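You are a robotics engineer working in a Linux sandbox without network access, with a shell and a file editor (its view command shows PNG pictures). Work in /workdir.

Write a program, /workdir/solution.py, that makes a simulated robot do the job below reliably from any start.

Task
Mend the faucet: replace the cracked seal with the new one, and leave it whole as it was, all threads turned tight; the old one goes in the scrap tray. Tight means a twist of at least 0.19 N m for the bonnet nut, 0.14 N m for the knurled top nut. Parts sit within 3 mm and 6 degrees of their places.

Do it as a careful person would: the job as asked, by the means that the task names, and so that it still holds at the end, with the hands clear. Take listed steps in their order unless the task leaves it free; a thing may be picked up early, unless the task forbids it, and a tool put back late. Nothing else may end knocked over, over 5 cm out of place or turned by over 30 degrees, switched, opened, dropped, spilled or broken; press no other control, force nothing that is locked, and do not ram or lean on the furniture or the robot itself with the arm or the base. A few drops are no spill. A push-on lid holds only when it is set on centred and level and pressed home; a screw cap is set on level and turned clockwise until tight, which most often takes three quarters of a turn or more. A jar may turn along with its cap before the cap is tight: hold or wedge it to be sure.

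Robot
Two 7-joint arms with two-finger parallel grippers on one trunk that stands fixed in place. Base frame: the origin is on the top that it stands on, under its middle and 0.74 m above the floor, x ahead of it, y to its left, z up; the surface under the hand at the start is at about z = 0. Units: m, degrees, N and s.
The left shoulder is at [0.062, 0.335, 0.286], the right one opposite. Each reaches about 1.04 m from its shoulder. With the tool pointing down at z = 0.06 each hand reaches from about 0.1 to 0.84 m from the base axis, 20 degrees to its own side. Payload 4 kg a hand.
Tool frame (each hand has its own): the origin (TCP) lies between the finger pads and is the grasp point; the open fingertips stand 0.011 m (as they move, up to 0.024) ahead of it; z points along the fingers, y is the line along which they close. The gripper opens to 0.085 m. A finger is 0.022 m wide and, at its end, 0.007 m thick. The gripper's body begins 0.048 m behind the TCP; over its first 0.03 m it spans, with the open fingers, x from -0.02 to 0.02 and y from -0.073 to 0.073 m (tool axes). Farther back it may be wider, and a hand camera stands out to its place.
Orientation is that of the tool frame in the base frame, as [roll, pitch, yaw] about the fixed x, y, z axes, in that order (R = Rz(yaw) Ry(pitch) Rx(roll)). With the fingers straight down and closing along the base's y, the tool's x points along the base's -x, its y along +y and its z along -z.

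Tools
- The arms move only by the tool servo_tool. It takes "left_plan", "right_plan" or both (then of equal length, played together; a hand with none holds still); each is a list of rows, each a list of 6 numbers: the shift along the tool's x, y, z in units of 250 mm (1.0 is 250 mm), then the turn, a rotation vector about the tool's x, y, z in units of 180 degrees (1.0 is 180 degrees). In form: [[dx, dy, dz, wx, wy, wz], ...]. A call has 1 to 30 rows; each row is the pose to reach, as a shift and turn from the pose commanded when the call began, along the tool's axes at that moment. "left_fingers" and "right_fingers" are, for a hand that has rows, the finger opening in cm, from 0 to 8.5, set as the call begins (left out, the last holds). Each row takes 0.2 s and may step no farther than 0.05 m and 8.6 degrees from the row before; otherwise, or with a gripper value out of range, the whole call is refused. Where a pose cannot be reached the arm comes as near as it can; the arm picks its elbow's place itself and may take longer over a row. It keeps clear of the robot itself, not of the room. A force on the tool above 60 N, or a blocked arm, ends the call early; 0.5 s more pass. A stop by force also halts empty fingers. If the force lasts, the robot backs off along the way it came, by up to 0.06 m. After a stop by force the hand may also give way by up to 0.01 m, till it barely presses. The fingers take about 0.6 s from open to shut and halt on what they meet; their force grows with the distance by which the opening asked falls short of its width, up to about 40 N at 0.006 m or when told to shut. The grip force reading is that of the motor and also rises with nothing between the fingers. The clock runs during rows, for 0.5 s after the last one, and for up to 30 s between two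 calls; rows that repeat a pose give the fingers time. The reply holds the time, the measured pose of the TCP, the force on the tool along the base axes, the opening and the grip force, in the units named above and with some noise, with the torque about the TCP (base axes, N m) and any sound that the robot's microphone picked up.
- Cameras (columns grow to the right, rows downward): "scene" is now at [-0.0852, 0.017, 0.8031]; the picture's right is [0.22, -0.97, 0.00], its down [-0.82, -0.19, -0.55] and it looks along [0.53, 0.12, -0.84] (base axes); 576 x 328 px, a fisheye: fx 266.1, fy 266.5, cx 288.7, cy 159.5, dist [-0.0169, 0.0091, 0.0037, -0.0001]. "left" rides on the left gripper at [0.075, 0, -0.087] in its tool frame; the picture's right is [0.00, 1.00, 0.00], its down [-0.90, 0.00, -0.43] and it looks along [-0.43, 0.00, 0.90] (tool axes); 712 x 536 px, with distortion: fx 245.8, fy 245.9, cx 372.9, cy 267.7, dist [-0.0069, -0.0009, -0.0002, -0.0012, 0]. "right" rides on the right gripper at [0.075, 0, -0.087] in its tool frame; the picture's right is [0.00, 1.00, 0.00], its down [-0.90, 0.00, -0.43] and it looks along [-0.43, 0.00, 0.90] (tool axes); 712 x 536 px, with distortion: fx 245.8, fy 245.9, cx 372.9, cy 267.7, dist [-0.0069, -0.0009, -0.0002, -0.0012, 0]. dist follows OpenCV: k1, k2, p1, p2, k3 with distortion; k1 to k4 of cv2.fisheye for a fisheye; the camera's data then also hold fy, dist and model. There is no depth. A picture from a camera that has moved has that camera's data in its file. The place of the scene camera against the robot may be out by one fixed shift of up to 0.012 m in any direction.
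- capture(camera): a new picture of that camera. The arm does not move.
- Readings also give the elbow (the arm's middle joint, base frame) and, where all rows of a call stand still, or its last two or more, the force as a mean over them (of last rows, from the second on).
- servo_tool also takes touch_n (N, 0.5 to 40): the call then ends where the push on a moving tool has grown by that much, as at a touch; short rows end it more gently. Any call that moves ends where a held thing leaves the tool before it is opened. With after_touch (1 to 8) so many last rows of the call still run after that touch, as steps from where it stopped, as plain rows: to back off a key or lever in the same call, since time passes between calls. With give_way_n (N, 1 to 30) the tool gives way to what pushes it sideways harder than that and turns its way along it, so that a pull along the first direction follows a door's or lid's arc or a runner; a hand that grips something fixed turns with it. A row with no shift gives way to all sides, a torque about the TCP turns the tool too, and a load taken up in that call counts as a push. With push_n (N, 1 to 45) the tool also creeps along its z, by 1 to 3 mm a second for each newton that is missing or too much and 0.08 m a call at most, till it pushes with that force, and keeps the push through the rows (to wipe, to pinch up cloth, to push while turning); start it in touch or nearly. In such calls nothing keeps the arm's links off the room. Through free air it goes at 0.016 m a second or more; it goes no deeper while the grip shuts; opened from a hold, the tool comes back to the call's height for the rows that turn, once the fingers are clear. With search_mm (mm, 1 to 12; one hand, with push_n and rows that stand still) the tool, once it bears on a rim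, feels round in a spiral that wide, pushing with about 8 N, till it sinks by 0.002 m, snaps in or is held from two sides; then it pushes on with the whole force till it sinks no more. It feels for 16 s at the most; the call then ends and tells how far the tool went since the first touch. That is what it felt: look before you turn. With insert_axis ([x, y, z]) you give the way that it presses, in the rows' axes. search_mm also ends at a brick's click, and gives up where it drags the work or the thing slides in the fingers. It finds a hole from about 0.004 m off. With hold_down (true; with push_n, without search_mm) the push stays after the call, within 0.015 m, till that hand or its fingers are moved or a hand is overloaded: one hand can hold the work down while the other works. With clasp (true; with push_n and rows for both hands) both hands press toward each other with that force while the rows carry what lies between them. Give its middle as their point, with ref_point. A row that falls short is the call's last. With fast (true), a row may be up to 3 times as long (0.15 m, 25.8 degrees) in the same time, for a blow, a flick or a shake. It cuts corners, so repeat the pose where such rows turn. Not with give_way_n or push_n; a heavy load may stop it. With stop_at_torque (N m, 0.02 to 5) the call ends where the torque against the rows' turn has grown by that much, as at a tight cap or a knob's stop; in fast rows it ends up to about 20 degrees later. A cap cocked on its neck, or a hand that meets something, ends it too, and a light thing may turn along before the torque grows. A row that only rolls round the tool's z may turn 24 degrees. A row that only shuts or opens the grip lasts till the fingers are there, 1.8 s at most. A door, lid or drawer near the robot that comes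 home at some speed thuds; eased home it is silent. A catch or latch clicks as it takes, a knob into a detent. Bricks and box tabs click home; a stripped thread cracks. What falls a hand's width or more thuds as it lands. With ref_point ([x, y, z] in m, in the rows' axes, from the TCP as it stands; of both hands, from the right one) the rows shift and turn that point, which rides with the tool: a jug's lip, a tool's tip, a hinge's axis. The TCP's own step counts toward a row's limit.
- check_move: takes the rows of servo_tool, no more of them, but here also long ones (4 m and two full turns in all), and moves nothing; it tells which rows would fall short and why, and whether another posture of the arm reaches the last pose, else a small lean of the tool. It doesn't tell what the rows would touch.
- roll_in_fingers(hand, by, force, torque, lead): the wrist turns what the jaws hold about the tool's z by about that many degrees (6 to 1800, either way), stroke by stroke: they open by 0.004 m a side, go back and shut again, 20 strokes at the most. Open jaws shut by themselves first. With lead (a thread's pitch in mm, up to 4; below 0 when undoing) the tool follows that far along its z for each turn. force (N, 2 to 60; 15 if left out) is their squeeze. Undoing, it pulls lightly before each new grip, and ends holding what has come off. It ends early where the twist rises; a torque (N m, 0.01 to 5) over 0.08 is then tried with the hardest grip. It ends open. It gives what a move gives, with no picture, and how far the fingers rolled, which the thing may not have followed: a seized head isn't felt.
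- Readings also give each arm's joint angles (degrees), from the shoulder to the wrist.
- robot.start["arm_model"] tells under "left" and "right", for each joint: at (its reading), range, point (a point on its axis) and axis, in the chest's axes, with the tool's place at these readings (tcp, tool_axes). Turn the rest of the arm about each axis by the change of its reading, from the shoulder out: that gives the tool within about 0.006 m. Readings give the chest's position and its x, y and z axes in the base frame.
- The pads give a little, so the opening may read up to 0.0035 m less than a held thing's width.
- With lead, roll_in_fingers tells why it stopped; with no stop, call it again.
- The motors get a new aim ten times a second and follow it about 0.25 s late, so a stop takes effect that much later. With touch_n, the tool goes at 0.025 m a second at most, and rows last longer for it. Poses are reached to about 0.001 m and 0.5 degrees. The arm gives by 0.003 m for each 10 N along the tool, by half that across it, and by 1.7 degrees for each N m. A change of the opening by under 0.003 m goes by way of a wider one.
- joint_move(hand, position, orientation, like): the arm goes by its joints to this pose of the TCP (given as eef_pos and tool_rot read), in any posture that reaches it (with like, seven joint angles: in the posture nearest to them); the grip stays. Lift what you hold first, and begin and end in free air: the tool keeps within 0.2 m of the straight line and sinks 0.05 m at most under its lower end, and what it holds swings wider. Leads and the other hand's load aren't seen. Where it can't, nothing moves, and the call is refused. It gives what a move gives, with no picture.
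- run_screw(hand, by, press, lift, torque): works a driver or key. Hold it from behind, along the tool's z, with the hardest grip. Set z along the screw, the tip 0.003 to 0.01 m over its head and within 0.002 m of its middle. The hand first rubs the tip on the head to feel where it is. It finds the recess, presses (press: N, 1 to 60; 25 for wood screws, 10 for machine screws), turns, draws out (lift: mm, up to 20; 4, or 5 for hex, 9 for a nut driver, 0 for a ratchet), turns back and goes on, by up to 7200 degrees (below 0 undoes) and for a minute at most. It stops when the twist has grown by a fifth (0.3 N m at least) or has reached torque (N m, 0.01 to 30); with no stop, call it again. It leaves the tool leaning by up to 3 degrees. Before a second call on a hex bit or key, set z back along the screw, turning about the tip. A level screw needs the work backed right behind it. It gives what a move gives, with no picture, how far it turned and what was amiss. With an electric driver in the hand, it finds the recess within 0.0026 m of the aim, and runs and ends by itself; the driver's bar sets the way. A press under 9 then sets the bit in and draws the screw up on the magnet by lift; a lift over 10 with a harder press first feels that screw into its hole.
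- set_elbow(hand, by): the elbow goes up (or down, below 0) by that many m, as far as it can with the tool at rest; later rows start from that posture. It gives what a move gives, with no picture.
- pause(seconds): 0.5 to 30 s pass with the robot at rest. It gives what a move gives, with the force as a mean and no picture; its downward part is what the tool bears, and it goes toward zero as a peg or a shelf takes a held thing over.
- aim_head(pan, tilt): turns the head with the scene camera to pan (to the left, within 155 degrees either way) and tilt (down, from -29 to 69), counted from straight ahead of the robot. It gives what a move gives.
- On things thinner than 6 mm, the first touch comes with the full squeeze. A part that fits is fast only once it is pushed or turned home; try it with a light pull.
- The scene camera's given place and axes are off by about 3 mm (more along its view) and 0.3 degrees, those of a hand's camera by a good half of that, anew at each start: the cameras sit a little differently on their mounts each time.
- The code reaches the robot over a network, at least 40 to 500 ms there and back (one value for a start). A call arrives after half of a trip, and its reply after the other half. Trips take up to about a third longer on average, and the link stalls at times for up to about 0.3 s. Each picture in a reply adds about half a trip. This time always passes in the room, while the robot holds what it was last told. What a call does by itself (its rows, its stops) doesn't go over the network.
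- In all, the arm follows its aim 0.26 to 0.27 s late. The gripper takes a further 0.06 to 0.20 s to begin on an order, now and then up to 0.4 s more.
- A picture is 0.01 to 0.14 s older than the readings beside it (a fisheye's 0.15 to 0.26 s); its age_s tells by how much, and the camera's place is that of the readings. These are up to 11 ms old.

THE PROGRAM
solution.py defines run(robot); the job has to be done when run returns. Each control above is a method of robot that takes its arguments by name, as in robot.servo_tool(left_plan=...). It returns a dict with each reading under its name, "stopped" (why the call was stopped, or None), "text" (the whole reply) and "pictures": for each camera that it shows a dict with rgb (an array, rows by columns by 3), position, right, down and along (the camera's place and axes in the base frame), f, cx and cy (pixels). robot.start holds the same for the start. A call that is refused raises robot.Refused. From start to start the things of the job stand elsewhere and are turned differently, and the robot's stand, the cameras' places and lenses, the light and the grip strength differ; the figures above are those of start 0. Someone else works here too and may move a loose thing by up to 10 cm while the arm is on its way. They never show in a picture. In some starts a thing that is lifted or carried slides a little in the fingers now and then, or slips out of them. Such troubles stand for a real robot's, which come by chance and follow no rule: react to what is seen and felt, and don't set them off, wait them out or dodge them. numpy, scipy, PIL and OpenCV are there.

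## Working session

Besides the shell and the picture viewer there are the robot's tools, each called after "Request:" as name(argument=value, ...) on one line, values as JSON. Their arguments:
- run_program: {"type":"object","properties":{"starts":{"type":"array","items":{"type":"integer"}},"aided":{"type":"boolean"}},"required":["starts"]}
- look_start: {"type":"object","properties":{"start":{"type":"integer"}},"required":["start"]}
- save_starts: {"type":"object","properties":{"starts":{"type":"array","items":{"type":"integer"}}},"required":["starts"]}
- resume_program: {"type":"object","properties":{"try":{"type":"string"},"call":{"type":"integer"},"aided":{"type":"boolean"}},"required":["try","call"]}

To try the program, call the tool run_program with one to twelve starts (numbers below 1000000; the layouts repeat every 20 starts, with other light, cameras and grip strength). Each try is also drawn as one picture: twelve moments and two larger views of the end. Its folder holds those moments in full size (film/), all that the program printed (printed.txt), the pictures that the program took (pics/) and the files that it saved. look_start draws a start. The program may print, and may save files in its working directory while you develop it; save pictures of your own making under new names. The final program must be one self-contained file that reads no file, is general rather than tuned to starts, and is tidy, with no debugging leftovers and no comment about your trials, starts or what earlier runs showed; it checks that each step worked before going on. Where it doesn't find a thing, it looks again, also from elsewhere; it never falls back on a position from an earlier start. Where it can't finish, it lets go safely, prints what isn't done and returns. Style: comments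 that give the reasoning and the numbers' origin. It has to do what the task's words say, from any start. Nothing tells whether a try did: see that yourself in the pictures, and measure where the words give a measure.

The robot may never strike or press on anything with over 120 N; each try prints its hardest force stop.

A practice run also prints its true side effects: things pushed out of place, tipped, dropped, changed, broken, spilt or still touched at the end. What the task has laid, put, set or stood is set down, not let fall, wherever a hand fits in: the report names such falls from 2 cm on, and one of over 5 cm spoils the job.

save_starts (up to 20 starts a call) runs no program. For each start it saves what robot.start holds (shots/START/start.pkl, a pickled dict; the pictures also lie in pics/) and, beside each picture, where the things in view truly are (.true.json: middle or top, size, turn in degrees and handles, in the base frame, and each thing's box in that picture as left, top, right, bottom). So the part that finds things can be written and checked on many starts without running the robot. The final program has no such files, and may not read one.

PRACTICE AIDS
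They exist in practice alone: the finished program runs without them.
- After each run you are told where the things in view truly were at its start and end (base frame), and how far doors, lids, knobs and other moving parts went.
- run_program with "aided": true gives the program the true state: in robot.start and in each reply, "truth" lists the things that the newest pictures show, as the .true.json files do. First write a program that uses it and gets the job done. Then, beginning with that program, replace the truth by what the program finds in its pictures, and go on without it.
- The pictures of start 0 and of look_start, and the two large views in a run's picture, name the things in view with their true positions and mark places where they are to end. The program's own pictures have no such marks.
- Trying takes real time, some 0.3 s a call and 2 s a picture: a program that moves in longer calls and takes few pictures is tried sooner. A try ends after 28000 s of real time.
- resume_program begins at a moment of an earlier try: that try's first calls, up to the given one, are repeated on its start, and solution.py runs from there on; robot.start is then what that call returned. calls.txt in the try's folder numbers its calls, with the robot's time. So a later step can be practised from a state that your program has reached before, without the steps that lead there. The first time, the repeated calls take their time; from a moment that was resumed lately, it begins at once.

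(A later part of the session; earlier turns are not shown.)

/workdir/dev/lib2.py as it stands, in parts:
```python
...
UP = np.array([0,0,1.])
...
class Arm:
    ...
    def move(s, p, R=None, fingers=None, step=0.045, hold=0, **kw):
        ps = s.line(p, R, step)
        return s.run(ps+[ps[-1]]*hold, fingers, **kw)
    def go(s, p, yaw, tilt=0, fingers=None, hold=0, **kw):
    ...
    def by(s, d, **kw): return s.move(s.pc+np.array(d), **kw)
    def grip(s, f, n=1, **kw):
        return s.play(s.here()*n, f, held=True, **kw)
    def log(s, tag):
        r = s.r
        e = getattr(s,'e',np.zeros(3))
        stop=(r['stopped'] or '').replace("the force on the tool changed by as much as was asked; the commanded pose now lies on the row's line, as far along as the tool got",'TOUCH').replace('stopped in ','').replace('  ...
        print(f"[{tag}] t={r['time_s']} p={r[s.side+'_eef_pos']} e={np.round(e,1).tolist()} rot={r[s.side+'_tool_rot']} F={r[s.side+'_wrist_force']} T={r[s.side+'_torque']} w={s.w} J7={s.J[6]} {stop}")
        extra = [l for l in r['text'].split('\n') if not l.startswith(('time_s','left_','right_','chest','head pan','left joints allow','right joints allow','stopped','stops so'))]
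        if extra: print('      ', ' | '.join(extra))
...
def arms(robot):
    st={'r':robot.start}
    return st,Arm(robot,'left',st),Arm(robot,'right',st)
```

View /workdir/pics/m.png

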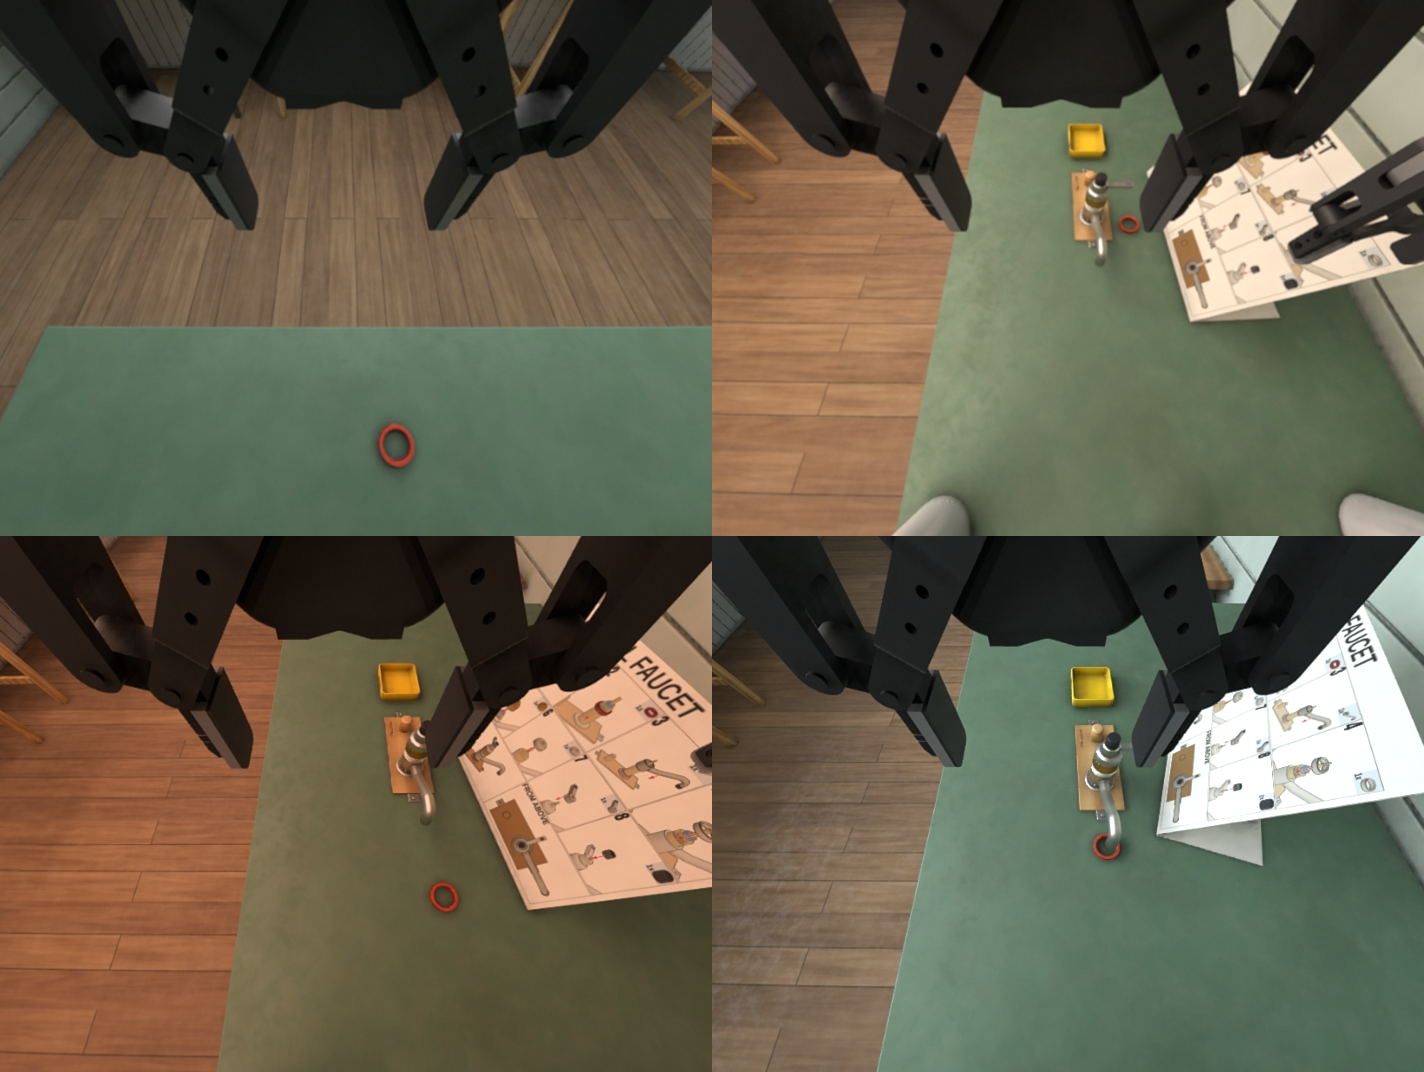

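View /workdir/pics/m2.png

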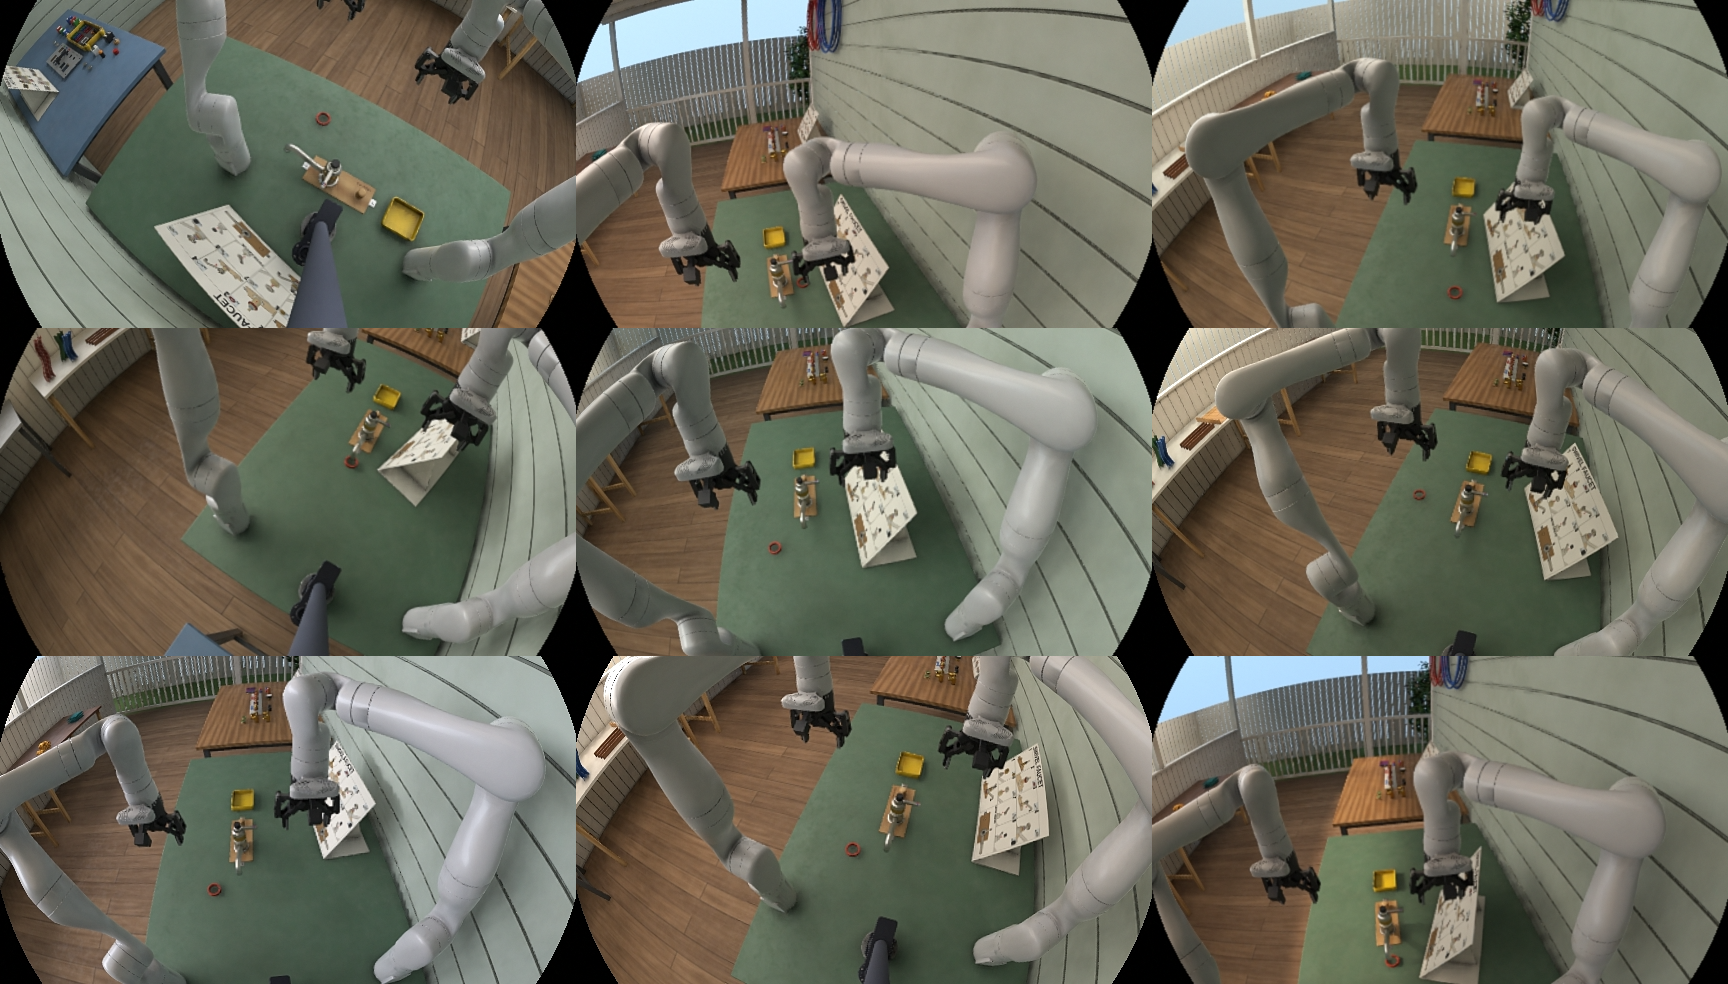

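```bash
cd /workdir/dev; cat > s1.py <<'E'
DATA=[]
def snap(robot,L,cam,tag):
    r=robot.capture(camera=cam); c=dict(r['pictures'][cam]); 
    c['rgb']=cv2.imencode('.png',c['rgb'])[1].tobytes()
    DATA.append(dict(tag=tag,cam=c,truth=r.get('truth'),pc=L.pc.copy(),Rc=L.Rc.copy(),p=L.p,R=L.R,w=L.w,F=L.F))
    pickle.dump(DATA,open('data.pkl','wb'))
    return {t['name']:t for t in r.get('truth') or []}
def run(robot):
    st,L,Rr=arms(robot)
    Rr.move([*Rr.pc[:2],0.42]); Rr.go([0.33,-0.33,0.42],-40)
    L.go([0.33,0.33,0.42],-40)
    st['r']=robot.aim_head(pan=0,tilt=64)
    print(st['r'].get('pictures',{}).keys())
    T=snap(robot,L,'scene','scene'); snap(robot,L,'left','home')
    n=T['knurled top nut']; A=np.array([*n['centre'][:2],0]); phi=n['yaw']
    L.go(A+0.36*UP,phi+90); L.log('high'); snap(robot,L,'left','high')
    for a in (45,135,225,315):
        L.go(A+0.18*UP,phi+a,hold=1); L.log('v'); snap(robot,L,'left',f'v{a}')
    for a in (270,0):
        L.go(A+0.165*UP,phi+a,fingers=4.0); L.move(A+0.147*UP,touch_n=4); L.log('a'); L.grip(0,3); L.log('grip'); snap(robot,L,'left',f'g{a}')
        L.grip(4.0); L.by([0,0,0.02])
E
cat lib2.py s1.py > ../solution.py
```

```text
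(no output)
```

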